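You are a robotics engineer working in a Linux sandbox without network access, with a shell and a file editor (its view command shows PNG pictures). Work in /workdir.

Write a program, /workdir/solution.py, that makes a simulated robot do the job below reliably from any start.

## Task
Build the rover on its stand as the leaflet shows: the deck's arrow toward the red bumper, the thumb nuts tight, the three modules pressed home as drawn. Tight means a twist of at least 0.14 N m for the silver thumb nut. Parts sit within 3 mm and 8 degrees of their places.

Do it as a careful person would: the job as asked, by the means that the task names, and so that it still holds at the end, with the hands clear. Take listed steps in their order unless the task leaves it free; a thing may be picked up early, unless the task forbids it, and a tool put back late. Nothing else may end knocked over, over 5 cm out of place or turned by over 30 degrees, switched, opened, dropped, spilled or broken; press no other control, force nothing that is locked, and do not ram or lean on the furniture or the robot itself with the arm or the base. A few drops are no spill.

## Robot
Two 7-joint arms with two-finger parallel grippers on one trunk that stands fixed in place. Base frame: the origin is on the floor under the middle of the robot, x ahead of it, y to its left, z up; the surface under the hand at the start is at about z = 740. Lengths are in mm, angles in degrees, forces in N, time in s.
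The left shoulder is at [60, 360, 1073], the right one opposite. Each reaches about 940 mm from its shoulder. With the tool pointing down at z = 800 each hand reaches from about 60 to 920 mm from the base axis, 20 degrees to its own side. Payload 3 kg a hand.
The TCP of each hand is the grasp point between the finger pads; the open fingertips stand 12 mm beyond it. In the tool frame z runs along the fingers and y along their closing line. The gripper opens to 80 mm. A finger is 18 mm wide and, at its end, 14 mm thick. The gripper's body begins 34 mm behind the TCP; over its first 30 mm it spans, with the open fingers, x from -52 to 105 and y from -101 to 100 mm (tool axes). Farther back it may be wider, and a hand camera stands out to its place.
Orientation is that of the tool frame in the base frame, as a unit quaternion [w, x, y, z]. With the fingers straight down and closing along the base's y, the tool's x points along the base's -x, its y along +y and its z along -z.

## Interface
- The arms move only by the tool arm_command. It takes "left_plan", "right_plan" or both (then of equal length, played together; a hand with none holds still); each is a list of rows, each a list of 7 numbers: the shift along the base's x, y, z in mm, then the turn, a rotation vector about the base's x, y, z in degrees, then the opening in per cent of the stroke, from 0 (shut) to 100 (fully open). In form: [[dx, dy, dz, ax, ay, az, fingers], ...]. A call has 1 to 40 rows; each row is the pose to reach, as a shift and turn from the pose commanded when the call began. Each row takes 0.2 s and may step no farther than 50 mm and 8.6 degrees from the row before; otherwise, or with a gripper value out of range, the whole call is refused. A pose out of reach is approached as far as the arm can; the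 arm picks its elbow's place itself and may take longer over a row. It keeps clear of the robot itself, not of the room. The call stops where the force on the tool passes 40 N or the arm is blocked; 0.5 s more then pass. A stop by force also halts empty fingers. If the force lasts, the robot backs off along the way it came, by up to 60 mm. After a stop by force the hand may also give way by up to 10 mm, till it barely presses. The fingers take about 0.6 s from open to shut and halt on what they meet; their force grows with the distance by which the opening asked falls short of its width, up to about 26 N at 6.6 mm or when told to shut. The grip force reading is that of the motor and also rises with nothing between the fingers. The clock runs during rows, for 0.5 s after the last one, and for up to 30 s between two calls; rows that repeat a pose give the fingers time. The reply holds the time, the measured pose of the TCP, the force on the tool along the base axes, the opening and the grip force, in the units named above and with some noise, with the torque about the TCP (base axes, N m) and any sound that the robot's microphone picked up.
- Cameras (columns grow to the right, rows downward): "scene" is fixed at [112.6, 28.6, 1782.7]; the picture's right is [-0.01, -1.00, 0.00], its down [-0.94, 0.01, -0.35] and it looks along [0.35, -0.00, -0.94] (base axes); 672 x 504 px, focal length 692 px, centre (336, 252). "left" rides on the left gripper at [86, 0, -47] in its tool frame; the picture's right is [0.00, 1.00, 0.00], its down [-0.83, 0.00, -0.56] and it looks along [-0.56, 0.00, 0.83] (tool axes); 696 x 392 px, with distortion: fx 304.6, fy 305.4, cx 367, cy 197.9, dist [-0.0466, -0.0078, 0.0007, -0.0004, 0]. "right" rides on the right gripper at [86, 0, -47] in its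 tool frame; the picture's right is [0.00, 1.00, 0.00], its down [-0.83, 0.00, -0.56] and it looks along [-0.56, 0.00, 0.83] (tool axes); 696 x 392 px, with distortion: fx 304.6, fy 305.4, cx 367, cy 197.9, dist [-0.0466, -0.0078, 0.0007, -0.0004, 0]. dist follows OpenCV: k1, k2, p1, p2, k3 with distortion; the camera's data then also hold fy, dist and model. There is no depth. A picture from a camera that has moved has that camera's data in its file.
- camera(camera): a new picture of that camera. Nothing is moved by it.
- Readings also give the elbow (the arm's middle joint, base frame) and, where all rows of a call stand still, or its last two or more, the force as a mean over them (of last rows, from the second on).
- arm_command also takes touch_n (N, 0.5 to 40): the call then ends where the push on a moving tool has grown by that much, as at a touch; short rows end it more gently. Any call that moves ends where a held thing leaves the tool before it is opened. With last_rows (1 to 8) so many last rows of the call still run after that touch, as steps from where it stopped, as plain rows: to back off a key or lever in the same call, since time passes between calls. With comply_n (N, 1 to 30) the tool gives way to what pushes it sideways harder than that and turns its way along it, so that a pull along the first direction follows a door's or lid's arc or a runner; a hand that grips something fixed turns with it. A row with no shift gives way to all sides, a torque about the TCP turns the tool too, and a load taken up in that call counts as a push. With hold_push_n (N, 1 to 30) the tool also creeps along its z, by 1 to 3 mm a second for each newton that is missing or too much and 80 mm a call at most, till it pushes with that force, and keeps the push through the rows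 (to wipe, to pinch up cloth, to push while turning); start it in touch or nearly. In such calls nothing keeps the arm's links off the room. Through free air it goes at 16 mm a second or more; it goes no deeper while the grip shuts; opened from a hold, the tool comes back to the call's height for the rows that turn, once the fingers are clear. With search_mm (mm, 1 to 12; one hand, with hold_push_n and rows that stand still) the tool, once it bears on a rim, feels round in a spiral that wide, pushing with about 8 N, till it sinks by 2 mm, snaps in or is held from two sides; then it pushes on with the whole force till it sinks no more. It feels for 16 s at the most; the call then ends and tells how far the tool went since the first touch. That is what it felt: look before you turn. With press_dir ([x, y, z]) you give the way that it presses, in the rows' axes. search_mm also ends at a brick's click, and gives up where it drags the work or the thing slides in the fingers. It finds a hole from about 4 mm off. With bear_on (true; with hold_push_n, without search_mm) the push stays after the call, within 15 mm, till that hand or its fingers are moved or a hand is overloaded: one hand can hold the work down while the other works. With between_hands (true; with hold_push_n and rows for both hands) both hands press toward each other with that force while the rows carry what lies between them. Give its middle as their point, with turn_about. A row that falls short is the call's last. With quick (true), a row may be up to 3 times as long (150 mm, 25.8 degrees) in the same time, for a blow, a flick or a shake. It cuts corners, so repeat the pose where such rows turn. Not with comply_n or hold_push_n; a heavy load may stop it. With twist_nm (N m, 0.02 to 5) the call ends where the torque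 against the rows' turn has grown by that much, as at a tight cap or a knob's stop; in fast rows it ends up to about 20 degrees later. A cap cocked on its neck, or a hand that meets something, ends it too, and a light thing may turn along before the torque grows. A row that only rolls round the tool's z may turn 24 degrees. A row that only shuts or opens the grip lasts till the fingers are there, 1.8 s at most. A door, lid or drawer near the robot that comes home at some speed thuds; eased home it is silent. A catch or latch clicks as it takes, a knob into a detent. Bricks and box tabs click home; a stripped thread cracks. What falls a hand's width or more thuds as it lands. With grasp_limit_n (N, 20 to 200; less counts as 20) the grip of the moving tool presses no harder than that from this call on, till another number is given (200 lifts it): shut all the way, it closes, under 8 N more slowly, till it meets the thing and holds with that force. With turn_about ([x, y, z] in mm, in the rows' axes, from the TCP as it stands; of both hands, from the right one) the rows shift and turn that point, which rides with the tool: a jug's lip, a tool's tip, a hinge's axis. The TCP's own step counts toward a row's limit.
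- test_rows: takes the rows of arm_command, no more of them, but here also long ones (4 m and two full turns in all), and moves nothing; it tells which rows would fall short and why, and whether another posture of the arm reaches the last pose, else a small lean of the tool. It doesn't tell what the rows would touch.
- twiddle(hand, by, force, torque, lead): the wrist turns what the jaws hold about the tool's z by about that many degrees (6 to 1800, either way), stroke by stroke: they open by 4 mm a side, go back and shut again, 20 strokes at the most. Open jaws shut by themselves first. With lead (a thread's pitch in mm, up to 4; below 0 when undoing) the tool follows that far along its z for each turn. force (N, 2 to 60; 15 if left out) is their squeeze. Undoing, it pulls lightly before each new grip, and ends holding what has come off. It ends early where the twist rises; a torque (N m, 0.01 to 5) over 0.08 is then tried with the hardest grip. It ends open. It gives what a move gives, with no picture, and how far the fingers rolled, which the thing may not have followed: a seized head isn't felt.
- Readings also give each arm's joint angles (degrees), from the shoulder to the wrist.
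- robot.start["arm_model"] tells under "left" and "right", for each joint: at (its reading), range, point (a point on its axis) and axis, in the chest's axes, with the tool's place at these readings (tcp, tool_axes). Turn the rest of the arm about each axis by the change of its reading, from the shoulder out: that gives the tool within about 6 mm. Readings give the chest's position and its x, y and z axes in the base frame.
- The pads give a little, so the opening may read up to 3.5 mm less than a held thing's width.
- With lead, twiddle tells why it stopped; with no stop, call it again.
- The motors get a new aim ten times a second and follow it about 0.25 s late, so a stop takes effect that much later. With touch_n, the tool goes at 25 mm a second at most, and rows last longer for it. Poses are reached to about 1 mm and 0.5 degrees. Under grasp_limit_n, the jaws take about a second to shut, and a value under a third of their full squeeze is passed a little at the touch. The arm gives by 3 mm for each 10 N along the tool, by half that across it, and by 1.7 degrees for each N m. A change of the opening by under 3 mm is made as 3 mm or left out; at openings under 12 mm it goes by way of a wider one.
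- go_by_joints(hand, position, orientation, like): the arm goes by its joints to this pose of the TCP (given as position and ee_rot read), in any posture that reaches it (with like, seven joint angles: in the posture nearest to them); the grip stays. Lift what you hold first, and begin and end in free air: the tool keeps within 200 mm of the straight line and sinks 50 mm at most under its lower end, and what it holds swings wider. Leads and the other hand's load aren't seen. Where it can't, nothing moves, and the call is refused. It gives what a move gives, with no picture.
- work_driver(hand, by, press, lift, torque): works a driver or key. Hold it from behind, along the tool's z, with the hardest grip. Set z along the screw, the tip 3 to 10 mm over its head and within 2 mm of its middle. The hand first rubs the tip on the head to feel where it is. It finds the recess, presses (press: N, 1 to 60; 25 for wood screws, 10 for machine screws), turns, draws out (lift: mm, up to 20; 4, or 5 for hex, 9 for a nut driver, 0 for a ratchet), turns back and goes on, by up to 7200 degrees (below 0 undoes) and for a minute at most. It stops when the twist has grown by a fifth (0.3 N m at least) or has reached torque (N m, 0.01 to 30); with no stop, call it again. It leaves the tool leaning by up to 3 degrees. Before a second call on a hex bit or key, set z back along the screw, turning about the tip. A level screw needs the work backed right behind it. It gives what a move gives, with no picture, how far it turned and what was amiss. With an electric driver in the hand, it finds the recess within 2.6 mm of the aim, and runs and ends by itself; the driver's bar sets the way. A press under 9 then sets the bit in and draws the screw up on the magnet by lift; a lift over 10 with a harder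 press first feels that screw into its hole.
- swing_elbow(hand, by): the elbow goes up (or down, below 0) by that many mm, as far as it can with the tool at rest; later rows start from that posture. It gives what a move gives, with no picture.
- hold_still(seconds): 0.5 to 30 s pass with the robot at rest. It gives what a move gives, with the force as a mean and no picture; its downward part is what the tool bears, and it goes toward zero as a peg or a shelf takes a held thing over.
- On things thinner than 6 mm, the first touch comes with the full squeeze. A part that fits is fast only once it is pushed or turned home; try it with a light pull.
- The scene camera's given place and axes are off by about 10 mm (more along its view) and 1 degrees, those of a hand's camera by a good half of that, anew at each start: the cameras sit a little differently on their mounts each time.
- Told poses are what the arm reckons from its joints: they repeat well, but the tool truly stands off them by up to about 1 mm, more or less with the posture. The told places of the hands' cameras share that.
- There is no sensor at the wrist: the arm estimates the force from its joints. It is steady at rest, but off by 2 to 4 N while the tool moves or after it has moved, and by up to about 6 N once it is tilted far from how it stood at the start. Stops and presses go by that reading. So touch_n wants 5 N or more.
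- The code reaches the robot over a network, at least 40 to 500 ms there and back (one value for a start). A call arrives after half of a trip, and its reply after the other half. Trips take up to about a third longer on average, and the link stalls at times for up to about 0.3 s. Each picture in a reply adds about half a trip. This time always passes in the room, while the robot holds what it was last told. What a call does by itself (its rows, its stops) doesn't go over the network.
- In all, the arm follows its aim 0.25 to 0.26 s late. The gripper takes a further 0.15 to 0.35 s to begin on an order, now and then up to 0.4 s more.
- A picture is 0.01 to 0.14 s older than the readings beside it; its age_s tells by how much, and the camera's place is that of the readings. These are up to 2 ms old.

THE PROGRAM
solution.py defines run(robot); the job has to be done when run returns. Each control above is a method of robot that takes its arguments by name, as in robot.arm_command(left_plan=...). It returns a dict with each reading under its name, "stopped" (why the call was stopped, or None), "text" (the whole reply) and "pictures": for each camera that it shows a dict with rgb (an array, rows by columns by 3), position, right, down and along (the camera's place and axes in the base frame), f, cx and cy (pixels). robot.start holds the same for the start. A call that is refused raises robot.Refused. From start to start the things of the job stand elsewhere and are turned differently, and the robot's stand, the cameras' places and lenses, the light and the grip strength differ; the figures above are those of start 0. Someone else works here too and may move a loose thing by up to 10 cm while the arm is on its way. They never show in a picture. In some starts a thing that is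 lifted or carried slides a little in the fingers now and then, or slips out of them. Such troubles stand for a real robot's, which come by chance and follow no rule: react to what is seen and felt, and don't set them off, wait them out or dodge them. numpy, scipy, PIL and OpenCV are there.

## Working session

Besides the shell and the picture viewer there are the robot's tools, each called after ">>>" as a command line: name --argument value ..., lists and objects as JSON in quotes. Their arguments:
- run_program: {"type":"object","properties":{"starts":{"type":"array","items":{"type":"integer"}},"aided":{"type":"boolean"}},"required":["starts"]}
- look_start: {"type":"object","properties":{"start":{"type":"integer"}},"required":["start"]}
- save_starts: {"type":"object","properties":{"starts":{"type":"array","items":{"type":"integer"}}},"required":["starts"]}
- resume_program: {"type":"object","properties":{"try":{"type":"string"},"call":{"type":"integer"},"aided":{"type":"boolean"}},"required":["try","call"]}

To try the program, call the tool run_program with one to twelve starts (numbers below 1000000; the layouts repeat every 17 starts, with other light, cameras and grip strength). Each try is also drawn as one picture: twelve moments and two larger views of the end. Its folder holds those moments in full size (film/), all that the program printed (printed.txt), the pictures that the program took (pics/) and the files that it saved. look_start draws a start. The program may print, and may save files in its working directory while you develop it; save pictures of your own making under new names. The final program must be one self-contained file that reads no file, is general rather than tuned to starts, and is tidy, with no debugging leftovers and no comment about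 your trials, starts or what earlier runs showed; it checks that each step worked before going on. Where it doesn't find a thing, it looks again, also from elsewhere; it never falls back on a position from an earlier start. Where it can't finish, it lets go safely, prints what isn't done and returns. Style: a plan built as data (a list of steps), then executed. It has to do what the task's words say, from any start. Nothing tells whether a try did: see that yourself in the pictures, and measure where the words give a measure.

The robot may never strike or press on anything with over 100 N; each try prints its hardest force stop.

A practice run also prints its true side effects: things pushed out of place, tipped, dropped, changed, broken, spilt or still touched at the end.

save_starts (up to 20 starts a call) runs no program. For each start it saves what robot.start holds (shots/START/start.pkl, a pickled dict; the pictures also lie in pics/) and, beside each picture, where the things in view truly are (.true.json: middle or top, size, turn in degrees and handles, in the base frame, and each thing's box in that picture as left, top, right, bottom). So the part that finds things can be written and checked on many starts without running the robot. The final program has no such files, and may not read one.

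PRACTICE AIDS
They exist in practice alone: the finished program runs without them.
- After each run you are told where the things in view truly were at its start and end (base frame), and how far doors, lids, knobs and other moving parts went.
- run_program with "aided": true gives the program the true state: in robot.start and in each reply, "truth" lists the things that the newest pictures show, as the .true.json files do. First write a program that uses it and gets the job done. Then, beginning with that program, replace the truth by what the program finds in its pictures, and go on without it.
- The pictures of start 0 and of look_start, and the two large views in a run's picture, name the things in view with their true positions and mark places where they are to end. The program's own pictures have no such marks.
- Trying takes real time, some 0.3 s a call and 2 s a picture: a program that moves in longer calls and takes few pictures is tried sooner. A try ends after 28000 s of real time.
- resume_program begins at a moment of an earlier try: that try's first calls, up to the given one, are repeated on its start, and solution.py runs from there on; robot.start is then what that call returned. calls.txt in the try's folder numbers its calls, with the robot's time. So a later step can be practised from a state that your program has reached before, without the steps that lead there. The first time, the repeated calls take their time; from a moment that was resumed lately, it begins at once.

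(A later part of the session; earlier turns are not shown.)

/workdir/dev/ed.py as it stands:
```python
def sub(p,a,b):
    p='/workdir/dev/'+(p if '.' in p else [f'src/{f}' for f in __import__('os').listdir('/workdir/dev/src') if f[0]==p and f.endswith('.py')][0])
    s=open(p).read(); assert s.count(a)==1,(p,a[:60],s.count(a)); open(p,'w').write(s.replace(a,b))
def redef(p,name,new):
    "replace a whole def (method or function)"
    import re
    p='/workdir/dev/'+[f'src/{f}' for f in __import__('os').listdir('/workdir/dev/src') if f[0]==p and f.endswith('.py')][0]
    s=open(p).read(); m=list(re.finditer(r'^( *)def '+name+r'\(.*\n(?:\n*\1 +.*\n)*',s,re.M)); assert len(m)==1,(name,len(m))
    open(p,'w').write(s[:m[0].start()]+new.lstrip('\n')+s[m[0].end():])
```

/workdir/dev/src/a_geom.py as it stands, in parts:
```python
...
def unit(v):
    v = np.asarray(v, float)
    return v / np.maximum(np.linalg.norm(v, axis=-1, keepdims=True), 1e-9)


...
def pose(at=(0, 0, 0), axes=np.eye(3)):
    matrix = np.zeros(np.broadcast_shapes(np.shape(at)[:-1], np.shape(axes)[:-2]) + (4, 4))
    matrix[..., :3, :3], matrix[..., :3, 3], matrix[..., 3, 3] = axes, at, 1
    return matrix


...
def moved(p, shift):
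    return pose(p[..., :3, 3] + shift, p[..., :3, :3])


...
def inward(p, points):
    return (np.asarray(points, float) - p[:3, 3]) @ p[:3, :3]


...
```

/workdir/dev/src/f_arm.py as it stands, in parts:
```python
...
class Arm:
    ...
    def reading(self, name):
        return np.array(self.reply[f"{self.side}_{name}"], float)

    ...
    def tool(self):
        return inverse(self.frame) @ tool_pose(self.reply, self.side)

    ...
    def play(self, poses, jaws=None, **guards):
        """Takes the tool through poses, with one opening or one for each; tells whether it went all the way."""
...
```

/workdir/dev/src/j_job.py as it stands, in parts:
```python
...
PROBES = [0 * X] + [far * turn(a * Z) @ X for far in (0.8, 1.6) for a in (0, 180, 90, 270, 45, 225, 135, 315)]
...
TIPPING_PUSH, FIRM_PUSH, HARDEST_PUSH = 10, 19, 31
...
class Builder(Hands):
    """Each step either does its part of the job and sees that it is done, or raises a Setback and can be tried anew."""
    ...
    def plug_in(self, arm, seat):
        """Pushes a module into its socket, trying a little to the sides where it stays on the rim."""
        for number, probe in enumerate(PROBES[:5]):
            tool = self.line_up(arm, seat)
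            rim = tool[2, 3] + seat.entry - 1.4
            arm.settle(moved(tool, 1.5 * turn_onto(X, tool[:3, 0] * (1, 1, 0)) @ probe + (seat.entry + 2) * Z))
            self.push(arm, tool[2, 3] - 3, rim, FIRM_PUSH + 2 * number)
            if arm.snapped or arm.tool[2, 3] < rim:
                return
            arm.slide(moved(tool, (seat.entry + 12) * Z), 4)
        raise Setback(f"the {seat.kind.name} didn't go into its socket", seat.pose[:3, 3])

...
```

```bash
cd /workdir/dev; grep -E 'STEP|push|PRINT|TAKE|NOTE|REFUS|held' ../runs/016_start2/log.txt | cut -c1-150; python pushplot.py 016_ ''
```

```text
#938 STEP 22 place the controller sim 0 real 2368 cpu 2
#938 TAKE controller (249.6,-93.1,18.4 t4) right c1.8 w21 op26/35 10/8 -> (80.0,0.0,80.4 t0)
#955  held 1.5 -0.1 -0.2 3.7 1.4 -0.0
#958  held 0.0 -0.1 0.0 0.1 -0.1 -0.1
#975   NOTE ['heard: snap']
#976  push snap True above 0.4 F [ 1.3 -6.9 20.7]
#979 STEP 23 press the controller sim 1707 real 2483 cpu 3
#979 STEP 24 place the motor driver sim 1707 real 2483 cpu 3
#979 TAKE motor driver (401.0,-47.0,9.7 t1) right c3.9 w40 op54/54 7/7 -> (150.0,-165.0,17.6 t0)
#996  held 0.3 -1.1 0.0 8.2 -2.0 -0.3
#999 TAKE motor driver (150.9,-164.6,17.6 t0) left c0.4 w34 op48/48 0/0 -> (-78.0,0.0,81.0 t0)
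#1016  held -0.0 0.5 -0.5 0.0 0.3 0.0
#1032   NOTE ['heard: snap']
#1033  push snap True above -0.0 F [ 2.2 -1.4 13.9]
#1036 STEP 25 press the motor driver sim 1798 real 2620 cpu 7
#1036 STEP 26 place the range sensor sim 1798 real 2620 cpu 7
#1036 TAKE range sensor (422.1,-130.3,6.1 t93) right c12.0 w46 op55/60 20/23 -> (-108.5,-168.7,14.0 t90)
#1052  held -0.1 0.1 -1.4 0.0 0.0 0.0
#1055 TAKE range sensor (-108.5,-169.1,14.0 t90) right c5.3 w46 op60/60 45/45 -> (0.0,-0.0,120.0 t0)
#1072  held -0.0 0.1 -0.2 0.1 0.0 0.0
#1075  held -0.0 -0.0 0.0 0.1 -0.0 -0.0
#1086  push snap False above 5.9 F [ 1.3 -1.  20. ]
#1089  held -0.0 0.0 -0.0 0.0 0.1 0.0
#1105  push snap False above 5.8 F [-1.1  3.9 23. ]
#1108  held -0.0 0.0 0.0 0.0 -0.0 0.0
#1121  push snap False above 7.0 F [ 0.6 -2.  23.1]
#1124  held -0.0 0.1 -0.2 0.2 0.1 -0.1
#1141   NOTE ['heard: snap']
#1142  push snap True above 0.6 F [-1.5  1.1 23.5]
#1145 STEP 27 press the range sensor sim 1949 real 2913 cpu 14
#1145 STEP 28 check the rover sim 1949 real 2913 cpu 14
```

View /workdir/v/a.jpg

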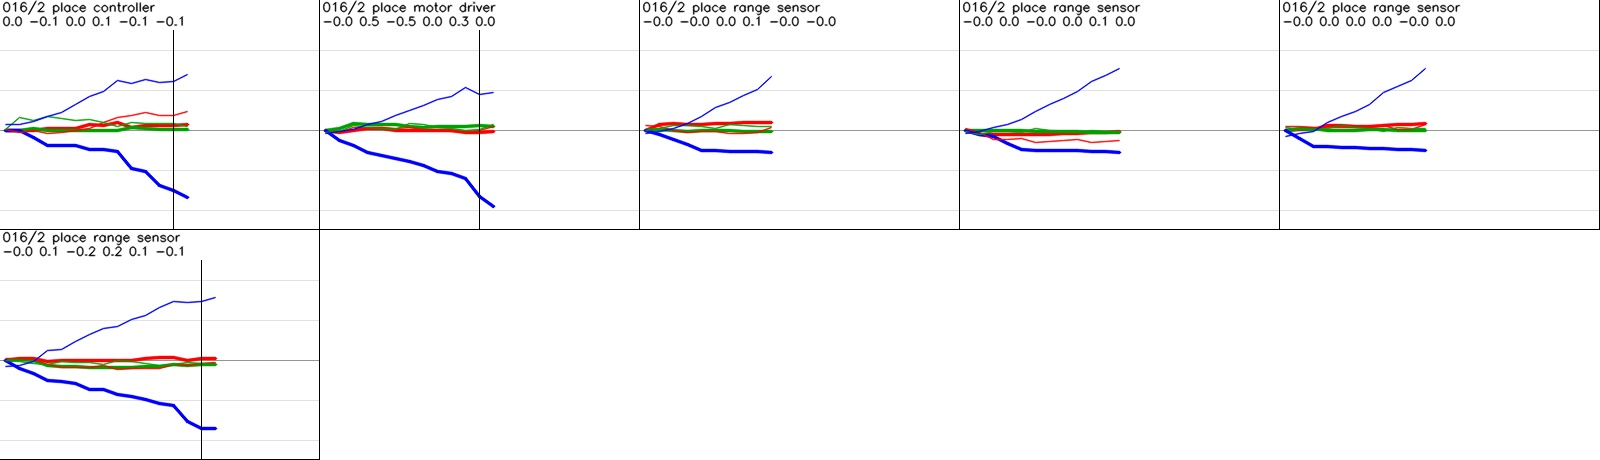

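```bash
cd /workdir/dev; cat build.sh; python - <<'EOF'
from ed import *
sub('j','enumerate(PROBES[:5])','enumerate(PROBES[:9])')
sub('j','FIRM_PUSH + 2 * number','FIRM_PUSH + number')
EOF
cat > x_short.py <<'EOF'
_push = Builder.push
def _short(self, arm, lowest, rim=np.inf, on_rim=HARDEST_PUSH):
    if np.isinf(rim): return _push(self, arm, lowest)
    _push(self, arm, rim - 0.1, rim, on_rim)
Builder.push = _short
EOF
bash build.sh dev 'RESUME="/workdir/runs/015_start2/ck938.pkl"' x_short.py
```

```text
#!/usr/bin/env bash
# build.sh            -> final solution;  build.sh dev "python lines" [extra file] -> with logging wrapper
cd /workdir/dev
cat src/*.py > ../solution.py
if [ "$1" = dev ]; then cat z_dev.py >> ../solution.py; [ -n "$3" ] && cat $3 >> ../solution.py; echo "$2" >> ../solution.py; fi
python -m py_compile ../solution.py && wc -l ../solution.py
2347 ../solution.py
```

>>> resume_program --try "015_start2" --call 938

```text
start 2: the program ran to its end; ended at 2082 s after 273 calls; force stops 0; side effects: none; picture: runs/017_start2/film.png
truly, at the start (base frame, mm): wheel drive middle [288.0, 222.0, 768.0], turned 58.0 degrees; wheel drive middle [422.0, 310.0, 768.0], turned -11.0 degrees; wheel drive middle [352.0, 413.0, 767.0], turned 21.0 degrees; wheel drive middle [547.0, 230.0, 763.0], turned -90.0 degrees; rover battery middle [294.0, 56.0, 757.0], turned 133.0 degrees; deck spacer middle [271.0, -66.0, 760.0], turned -24.0 degrees; deck spacer middle [377.0, -111.0, 760.0], turned 9.0 degrees; deck spacer middle [581.0, -32.0, 752.0], turned -119.0 degrees; deck spacer middle [384.0, -13.0, 760.0], turned -157.0 degrees; rover deck middle [478.0, -223.0, 781.0], turned -90.0 degrees; silver thumb nut middle [535.0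, 22.0, 754.0], turned -54.0 degrees; silver thumb nut middle [251.0, 137.0, 750.0], turned 97.0 degrees; silver thumb nut middle [256.0, -140.0, 750.0], turned 95.0 degrees; silver thumb nut middle [300.0, -231.0, 754.0], turned -26.0 degrees; motor driver middle [411.0, -369.0, 750.0], turned 116.0 degrees; rover controller middle [365.0, -218.0, 755.0], turned -144.0 degrees
truly, at the end (base frame, mm): wheel drive middle [424.0, -52.0, 793.0], turned -90.0 degrees; wheel drive middle [423.0, 116.0, 793.0], turned -90.0 degrees; wheel drive middle [491.0, 115.0, 793.0], turned 90.0 degrees; wheel drive middle [492.0, -53.0, 793.0], turned 90.0 degrees; rover deck middle [458.0, 31.0, 827.0], turned -90.0 degrees; silver thumb nut middle [493.0, -8.0, 815.0], turned -101.0 degrees; silver thumb nut middle [421.0, -8.0, 815.0], turned 55.0 degrees; silver thumb nut middle [421.0, 72.0, 815.0], turned 107.0 degrees; silver thumb nut middle [493.0, 72.0, 815.0], turned -99.0 degrees; motor driver middle [458.0, 109.0, 820.0], turned -90.0 degrees; rover controller middle [458.0, -49.0, 817.0], turned -90.0 degrees; range sensor middle [458.0, 29.0, 856.0], turned -91.0 degrees
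place the motor driver: the right hand was stopped on its way
```

```bash
cd /workdir/dev; grep -E 'STEP|push|PRINT|TAKE|NOTE|REFUS|confirm' ../runs/017_start2/log.txt | cut -c1-150 | head -42; python pushplot.py 017_ ''; python - <<'EOF'
import cv2,numpy as np
a=cv2.imread('/workdir/v/a.jpg'); f=cv2.imread('/workdir/runs/017_start2/film.png'); f=cv2.resize(f,(1600,f.shape[0]*1600//f.shape[1]),interpolation=cv2.INTER_AREA)
cv2.imwrite('/workdir/v/a.jpg',np.vstack([a,f]))
EOF
```

```text
#938 STEP 22 place the controller sim 0 real 0 cpu 1
#938 TAKE controller (249.6,-93.1,18.4 t4) right c1.8 w21 op26/35 10/8 -> (80.0,0.0,80.4 t0)
#946   confirm controller 1.15/0.68 0.1 0.0 0.3 2.1 0.8 0.7
#964  push snap False above -3.3 F [ 0.  -1.1 13.9]
#969   confirm controller 0.57/0.50 0.5 -0.7 0.6 2.4 0.5 0.8
#969   confirm controller 0.68/0.65 0.5 -0.7 1.5 1.3 -0.1 0.6
#969   confirm controller 0.65/0.68 0.6 0.6 0.3 2.0 0.1 0.4
#969 STEP 23 press the controller sim 1696 real 62 cpu 2
#988   NOTE ['heard: snap']
#989  push snap True above 0.7 F [ 1.5 -1.9 18. ]
#994 STEP 24 place the motor driver sim 1739 real 152 cpu 2
#994 TAKE motor driver (401.0,-47.0,9.7 t1) right c3.8 w40 op54/54 7/7 -> (150.0,-165.0,17.6 t0)
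#1002   confirm motor driver 2.00/0.76 0.3 -0.2 0.8 0.7 0.9 0.3
#1007   NOTE ['stopped in row 3 (right hand): the held thing left the tool; the commanded pose is now the measured one']
#1007 PRINT place the motor driver: the right hand was stopped on its way
#1024   confirm range sensor 1.34/0.66 -0.1 0.2 -0.2 1.3 -0.3 0.4
#1024 TAKE motor driver (447.6,-72.7,9.8 t31) right c1.2 w40 op49/54 23/7 -> (-78.0,0.0,81.0 t0)
#1031   confirm motor driver 1.89/0.87 0.3 -0.0 0.7 -1.1 1.3 0.6
#1052  push snap False above -3.0 F [ 1.9 -1.8 12.3]
#1057   confirm motor driver 1.23/0.66 -0.6 0.1 4.0 0.5 1.5 -0.1
#1057   confirm motor driver 1.22/0.65 -0.4 0.1 1.7 0.4 1.2 -0.1
#1057   confirm motor driver 1.22/0.65 -0.1 0.1 -0.5 0.5 1.1 -0.1
#1057 STEP 25 press the motor driver sim 1845 real 257 cpu 8
#1075   NOTE ['heard: snap']
#1076  push snap True above 0.8 F [-0.4  2.6 16.1]
#1081 STEP 26 place the range sensor sim 1882 real 327 cpu 8
#1081 TAKE range sensor (422.0,-130.2,5.9 t94) right c11.4 w46 op51/60 19/23 -> (-48.6,-158.7,14.0 t90)
#1088   confirm range sensor 1.74/0.64 0.4 0.5 -0.4 1.6 1.3 0.1
#1100 TAKE range sensor (-49.1,-157.2,14.0 t90) right c8.2 w46 op60/60 0/0 -> (-190.7,-96.4,36.0 t90)
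#1107   confirm range sensor 1.36/0.62 0.2 -0.9 1.5 0.2 -1.0 1.1
#1119 TAKE range sensor (-190.8,-96.0,36.0 t90) right c4.8 w46 op60/60 45/45 -> (0.0,0.0,120.0 t0)
#1126   confirm range sensor 1.08/0.60 -0.1 -0.3 0.1 3.5 -0.7 -0.3
#1150  push snap False above -2.3 F [-0.8  0.9 21.1]
#1167  push snap False above -3.1 F [ 0.6  0.4 17.5]
#1172   confirm range sensor 0.24/0.27 -0.5 0.1 0.7 0.4 -0.4 0.2
#1172   confirm range sensor 0.65/0.43 -0.1 -0.1 1.1 -0.7 -1.0 -1.3
#1172   confirm range sensor 0.86/0.75 -0.9 -0.0 0.4 0.2 0.1 -1.5
#1172 STEP 27 press the range sensor sim 2021 real 525 cpu 16
#1193   NOTE ['heard: snap']
#1194  push snap True above 1.2 F [ 0.9  9.1 28.8]
#1196 STEP 28 check the rover sim 2052 real 584 cpu 16
#1209   confirm deck 0.72/0.73 0.7 0.4 0.3 -0.1 -0.0 -0.3
```

View /workdir/v/a.jpg

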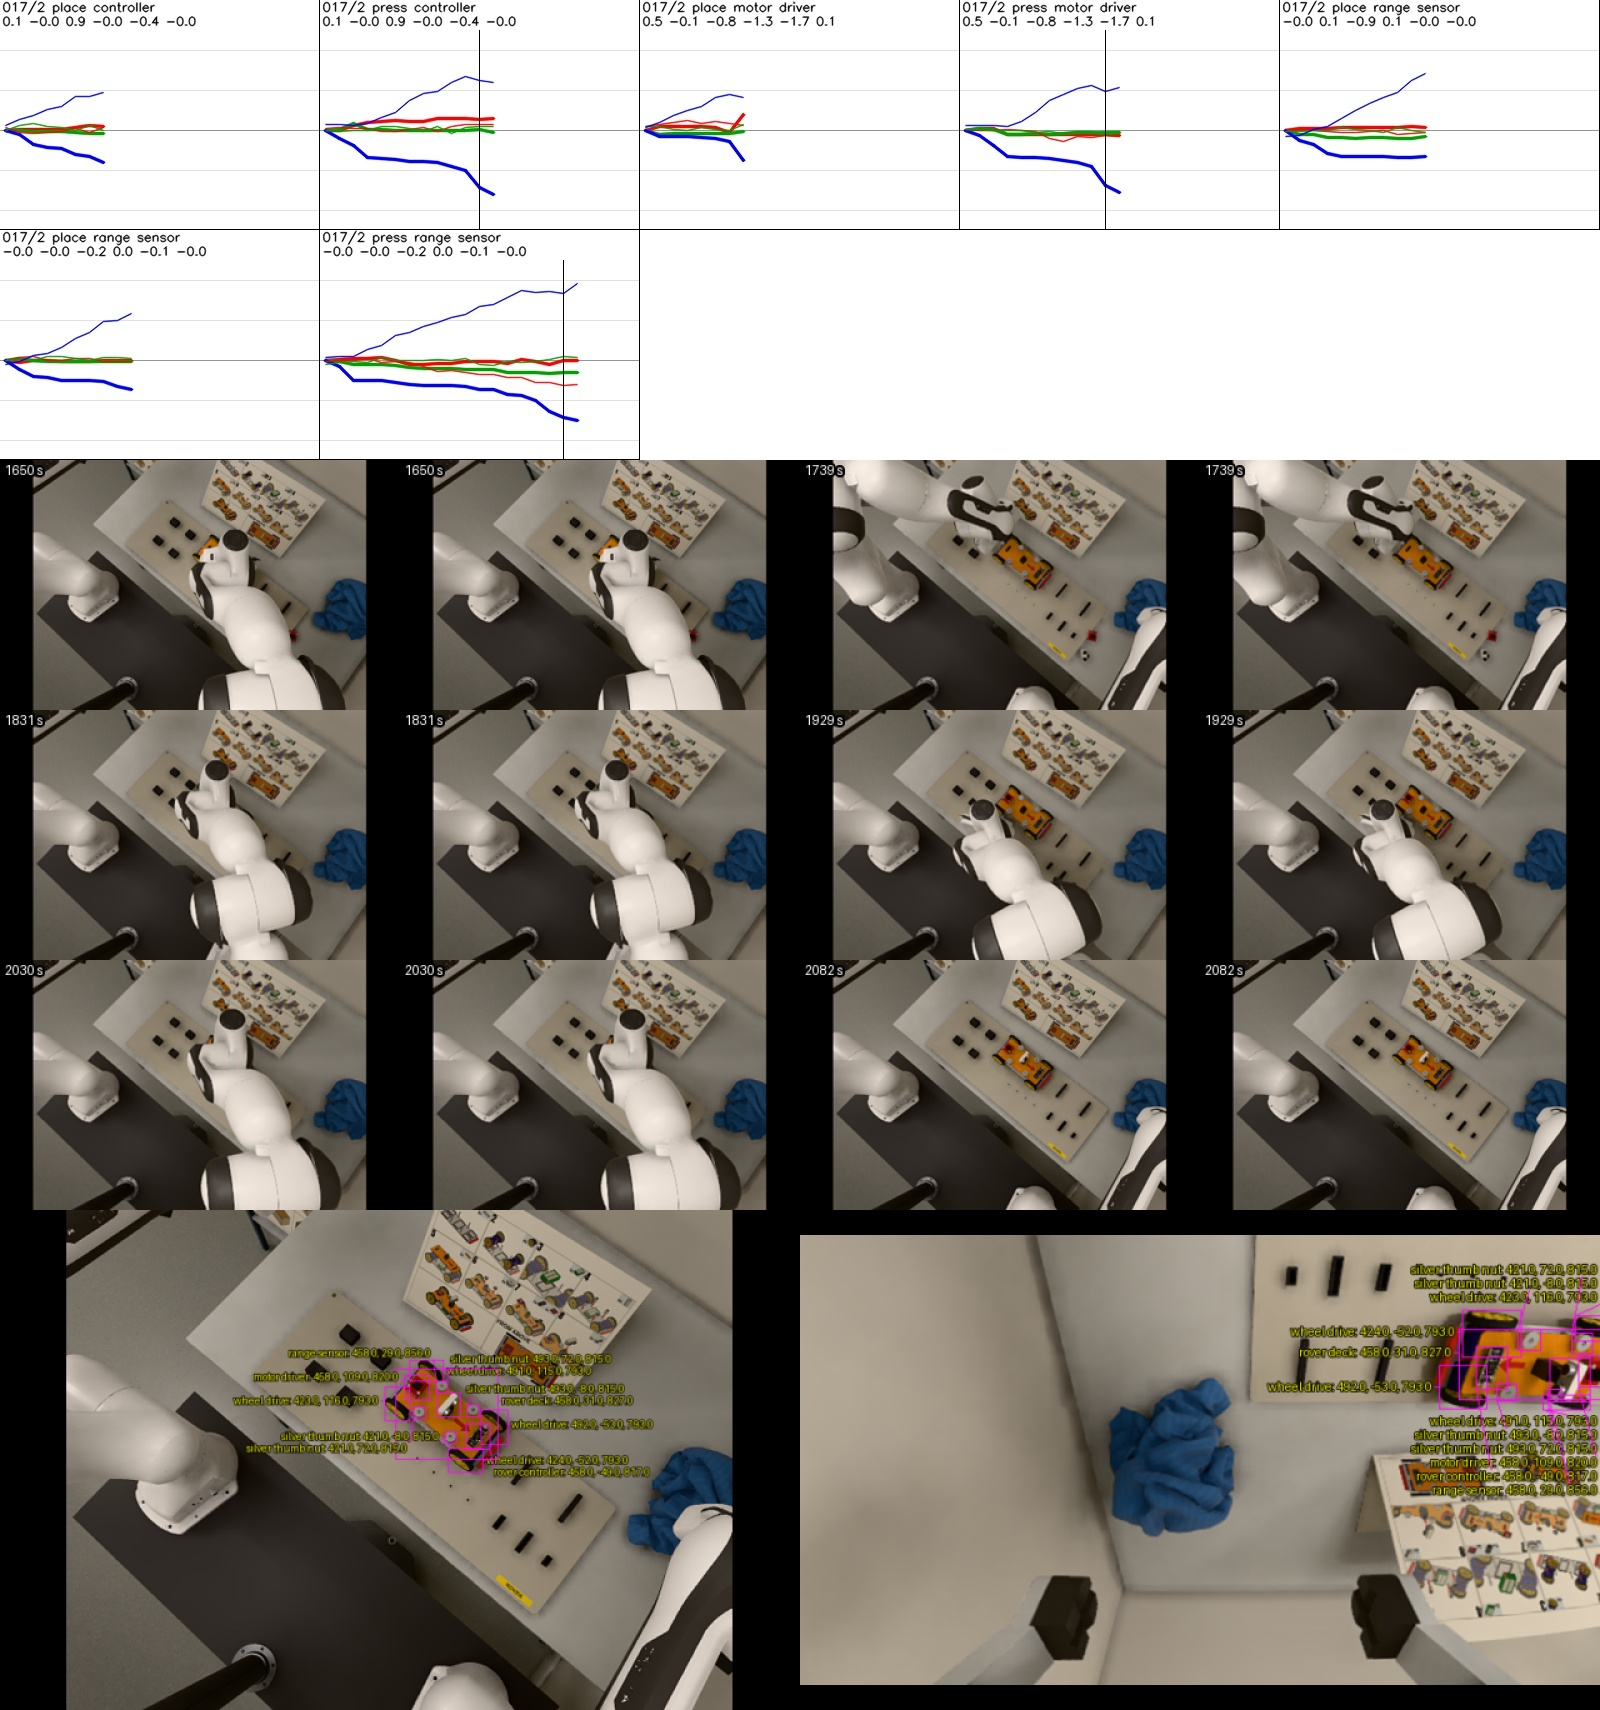

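```bash
cd /workdir/dev; cat > e3.py <<'EOF'
from ed import *
redef('j','push','''
    def push(self, arm, lowest, rim=np.inf, on_rim=HARDEST_PUSH, tipping=0 * X):
        """Pushes down, a little more each time, till something snaps in; above the height of a rim, less hard.

        A hard push beyond the end of the stand tips the rover; given the way of that, the hand braces against it.
        """
        lean = 0.2 * unit((inward(arm.frame, arm.linkage.points[0]) - arm.tool[:3, 3]) * (1, 1, 0))
        in_line = arm.tool[:3, 3]
        for _ in range(28):
            at, force, home = arm.tool[:3, 3], arm.reading("wrist_force")[2], arm.snapped
            if at[2] < lowest or force > (on_rim if at[2] > rim else HARDEST_PUSH):
                break
            if force < TIPPING_PUSH:
                in_line = at
            brace = -tipping * np.clip((at - in_line) @ tipping - 0.1, 0, 1.5)
            if not arm.play([moved(arm.aim, 1.3 * (lean - Z) + brace)]) or home:
                break
''')
sub('j','FIRM_PUSH + number)','FIRM_PUSH + number, np.sign(seat.pose[0, 3]) * X)')
EOF
python e3.py; cat dry.py | cut -c1-200; bash build.sh dev ''; (nice -n 19 bash -c 'for sd in 1 2; do timeout 2400 python dry.py "range(17)" $sd 0.15 > /tmp/dry$sd.txt 2>&1; done' &) 
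```

```text
"""dry run of the whole plan with perfect perception; dry.py layouts [seed] [p_drop]"""
from lib import *
import lib
class Rb: Refused=Refused
def layout(s):
    f=f'cache/fixed{s}.pkl'
    if not os.path.exists(f):
        vs,K,pts=load(s); pickle.dump((K,[([tuple(x) for x in sh.solids],sh.step,p) for sh,p in locate_leaflet(vs,pts)+locate_clutter(vs)]),open(f,'wb'))
    K,fx=pickle.load(open(f,'rb')); rb=Rb(); rb.start=pickle.load(open(f'../shots/{s}/start.pkl','rb')); b=Dry(rb)
    for a in b.arms: a.frame=K; a.look=lambda:None
    b.scene=Scene([(Shape([Solid(*x) for x in sh],st),p) for sh,st,p in fx])
    b.scene.things=[Thing(KINDS[n],p) for n,p in pickle.load(open(f'cache/found{s}.pkl','rb'))+[('deck',pose(DECK_ON_RAILS))]]
    if b.scene.missing(): b.scene.things.append(Thing(KINDS['range sensor'],pose((342,-95,29))))
    b.out=[]; return b
def scatter(b,t,c,r,rng,anyrest=True):
    R=b.scene.relief(t); k=t.kind
    for _ in range(300):
        ax=turn(rng.uniform(0,360)*Z)@(turn_onto(k.steady_rests[int(len(k.steady_rests)*rng.random()**1.5)],Z) if anyrest else toppled(k,t.pose,R)[:3,:3])
        p=pose(c+r*rng.uniform(.2,1)*turn(rng.uniform(0,360)*Z)@X,ax); p=lowered(k,p,BARE_BENCH); pts=outward(p,k.skin)
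        if clearance(R,pts)>-.5 and BARE_BENCH.at(pts).min()>-1: return p
    return t.pose
class Dry(Builder):
    drops=0
    def take(s,t,tr):
        s.working=tr.arm; tr.arm.load=t; tr.arm.held=tr.held; s.last=f"{t.kind.name[:3]}({t.pose[0,3]:.0f},{t.pose[1,3]:.0f},t{angle(t.pose[:3,2],Z):.0f}) {tr.arm.side[0]}{tr.cost:.1f} {angle(tr.pick.
    def set_down(s,a,put):
        t=a.load; a.load=None; t.pose=toppled(t.kind,put.tool@a.held,s.scene.relief(t)); s.out.append(f'[{s.last} t{angle(t.pose[:3,2],Z):.0f}]')
    def drag(s,t):
        w=best_drag(t.kind,t.pose,s.scene.relief(t),s.by_turn())
        s.out.append(f"DRAG {t.kind.name[:3]}{fmt(t.pose)} {w and w.shift.round()}")
        if w: t.pose=moved(t.pose,w.shift)
        return bool(w)
    def travel(s,a,*x):
        if s.cost>3.5: s.out.append(s.last)
        if s.rng.random()<s.drops and a.load.kind.name!='deck':
            t=a.load; a.load=None; t.pose=scatter(s,t,x[0][:3,3],90,s.rng); s.out.append(f'DROP{fmt(t.pose)}'); raise Setback('drop')
    def let_go(s,a,*x): a.load=None
    def tighten(s,seat): pass
    def press(s,seat): pass
    review=plug_in=lower_in=ease=approve=inspect=find_kit=find_parts=lambda *a:None
if __name__=='__main__':
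  for s in eval(sys.argv[1]):
    b=layout(s); t0=time.time(); seed=int(sys.argv[2]) if len(sys.argv)>2 else 0; b.rng=np.random.default_rng(seed*100+s); b.drops=float(sys.argv[3]) if len(sys.argv)>3 else 0
    if seed:
        for t in b.scene.things[:]:
            if t.kind.name!='deck' and b.rng.random()<.5: t.pose=scatter(b,t,t.pose[:3,3],100,b.rng,b.rng.random()<.3)
    lib.print=lambda *a:None
    for st in PLAN:
        if not attempt(b,st._replace(action=getattr(Dry,st.action.__name__),tries=3)): b.out.append('FAILED '+st.name+str([fmt(t.pose) for t in b.scene.loose(st.arguments[0].kind)])); break
    print(s,f'{time.time()-t0:.0f}s','; '.join(b.out),flush=True)
2343 ../solution.py
```

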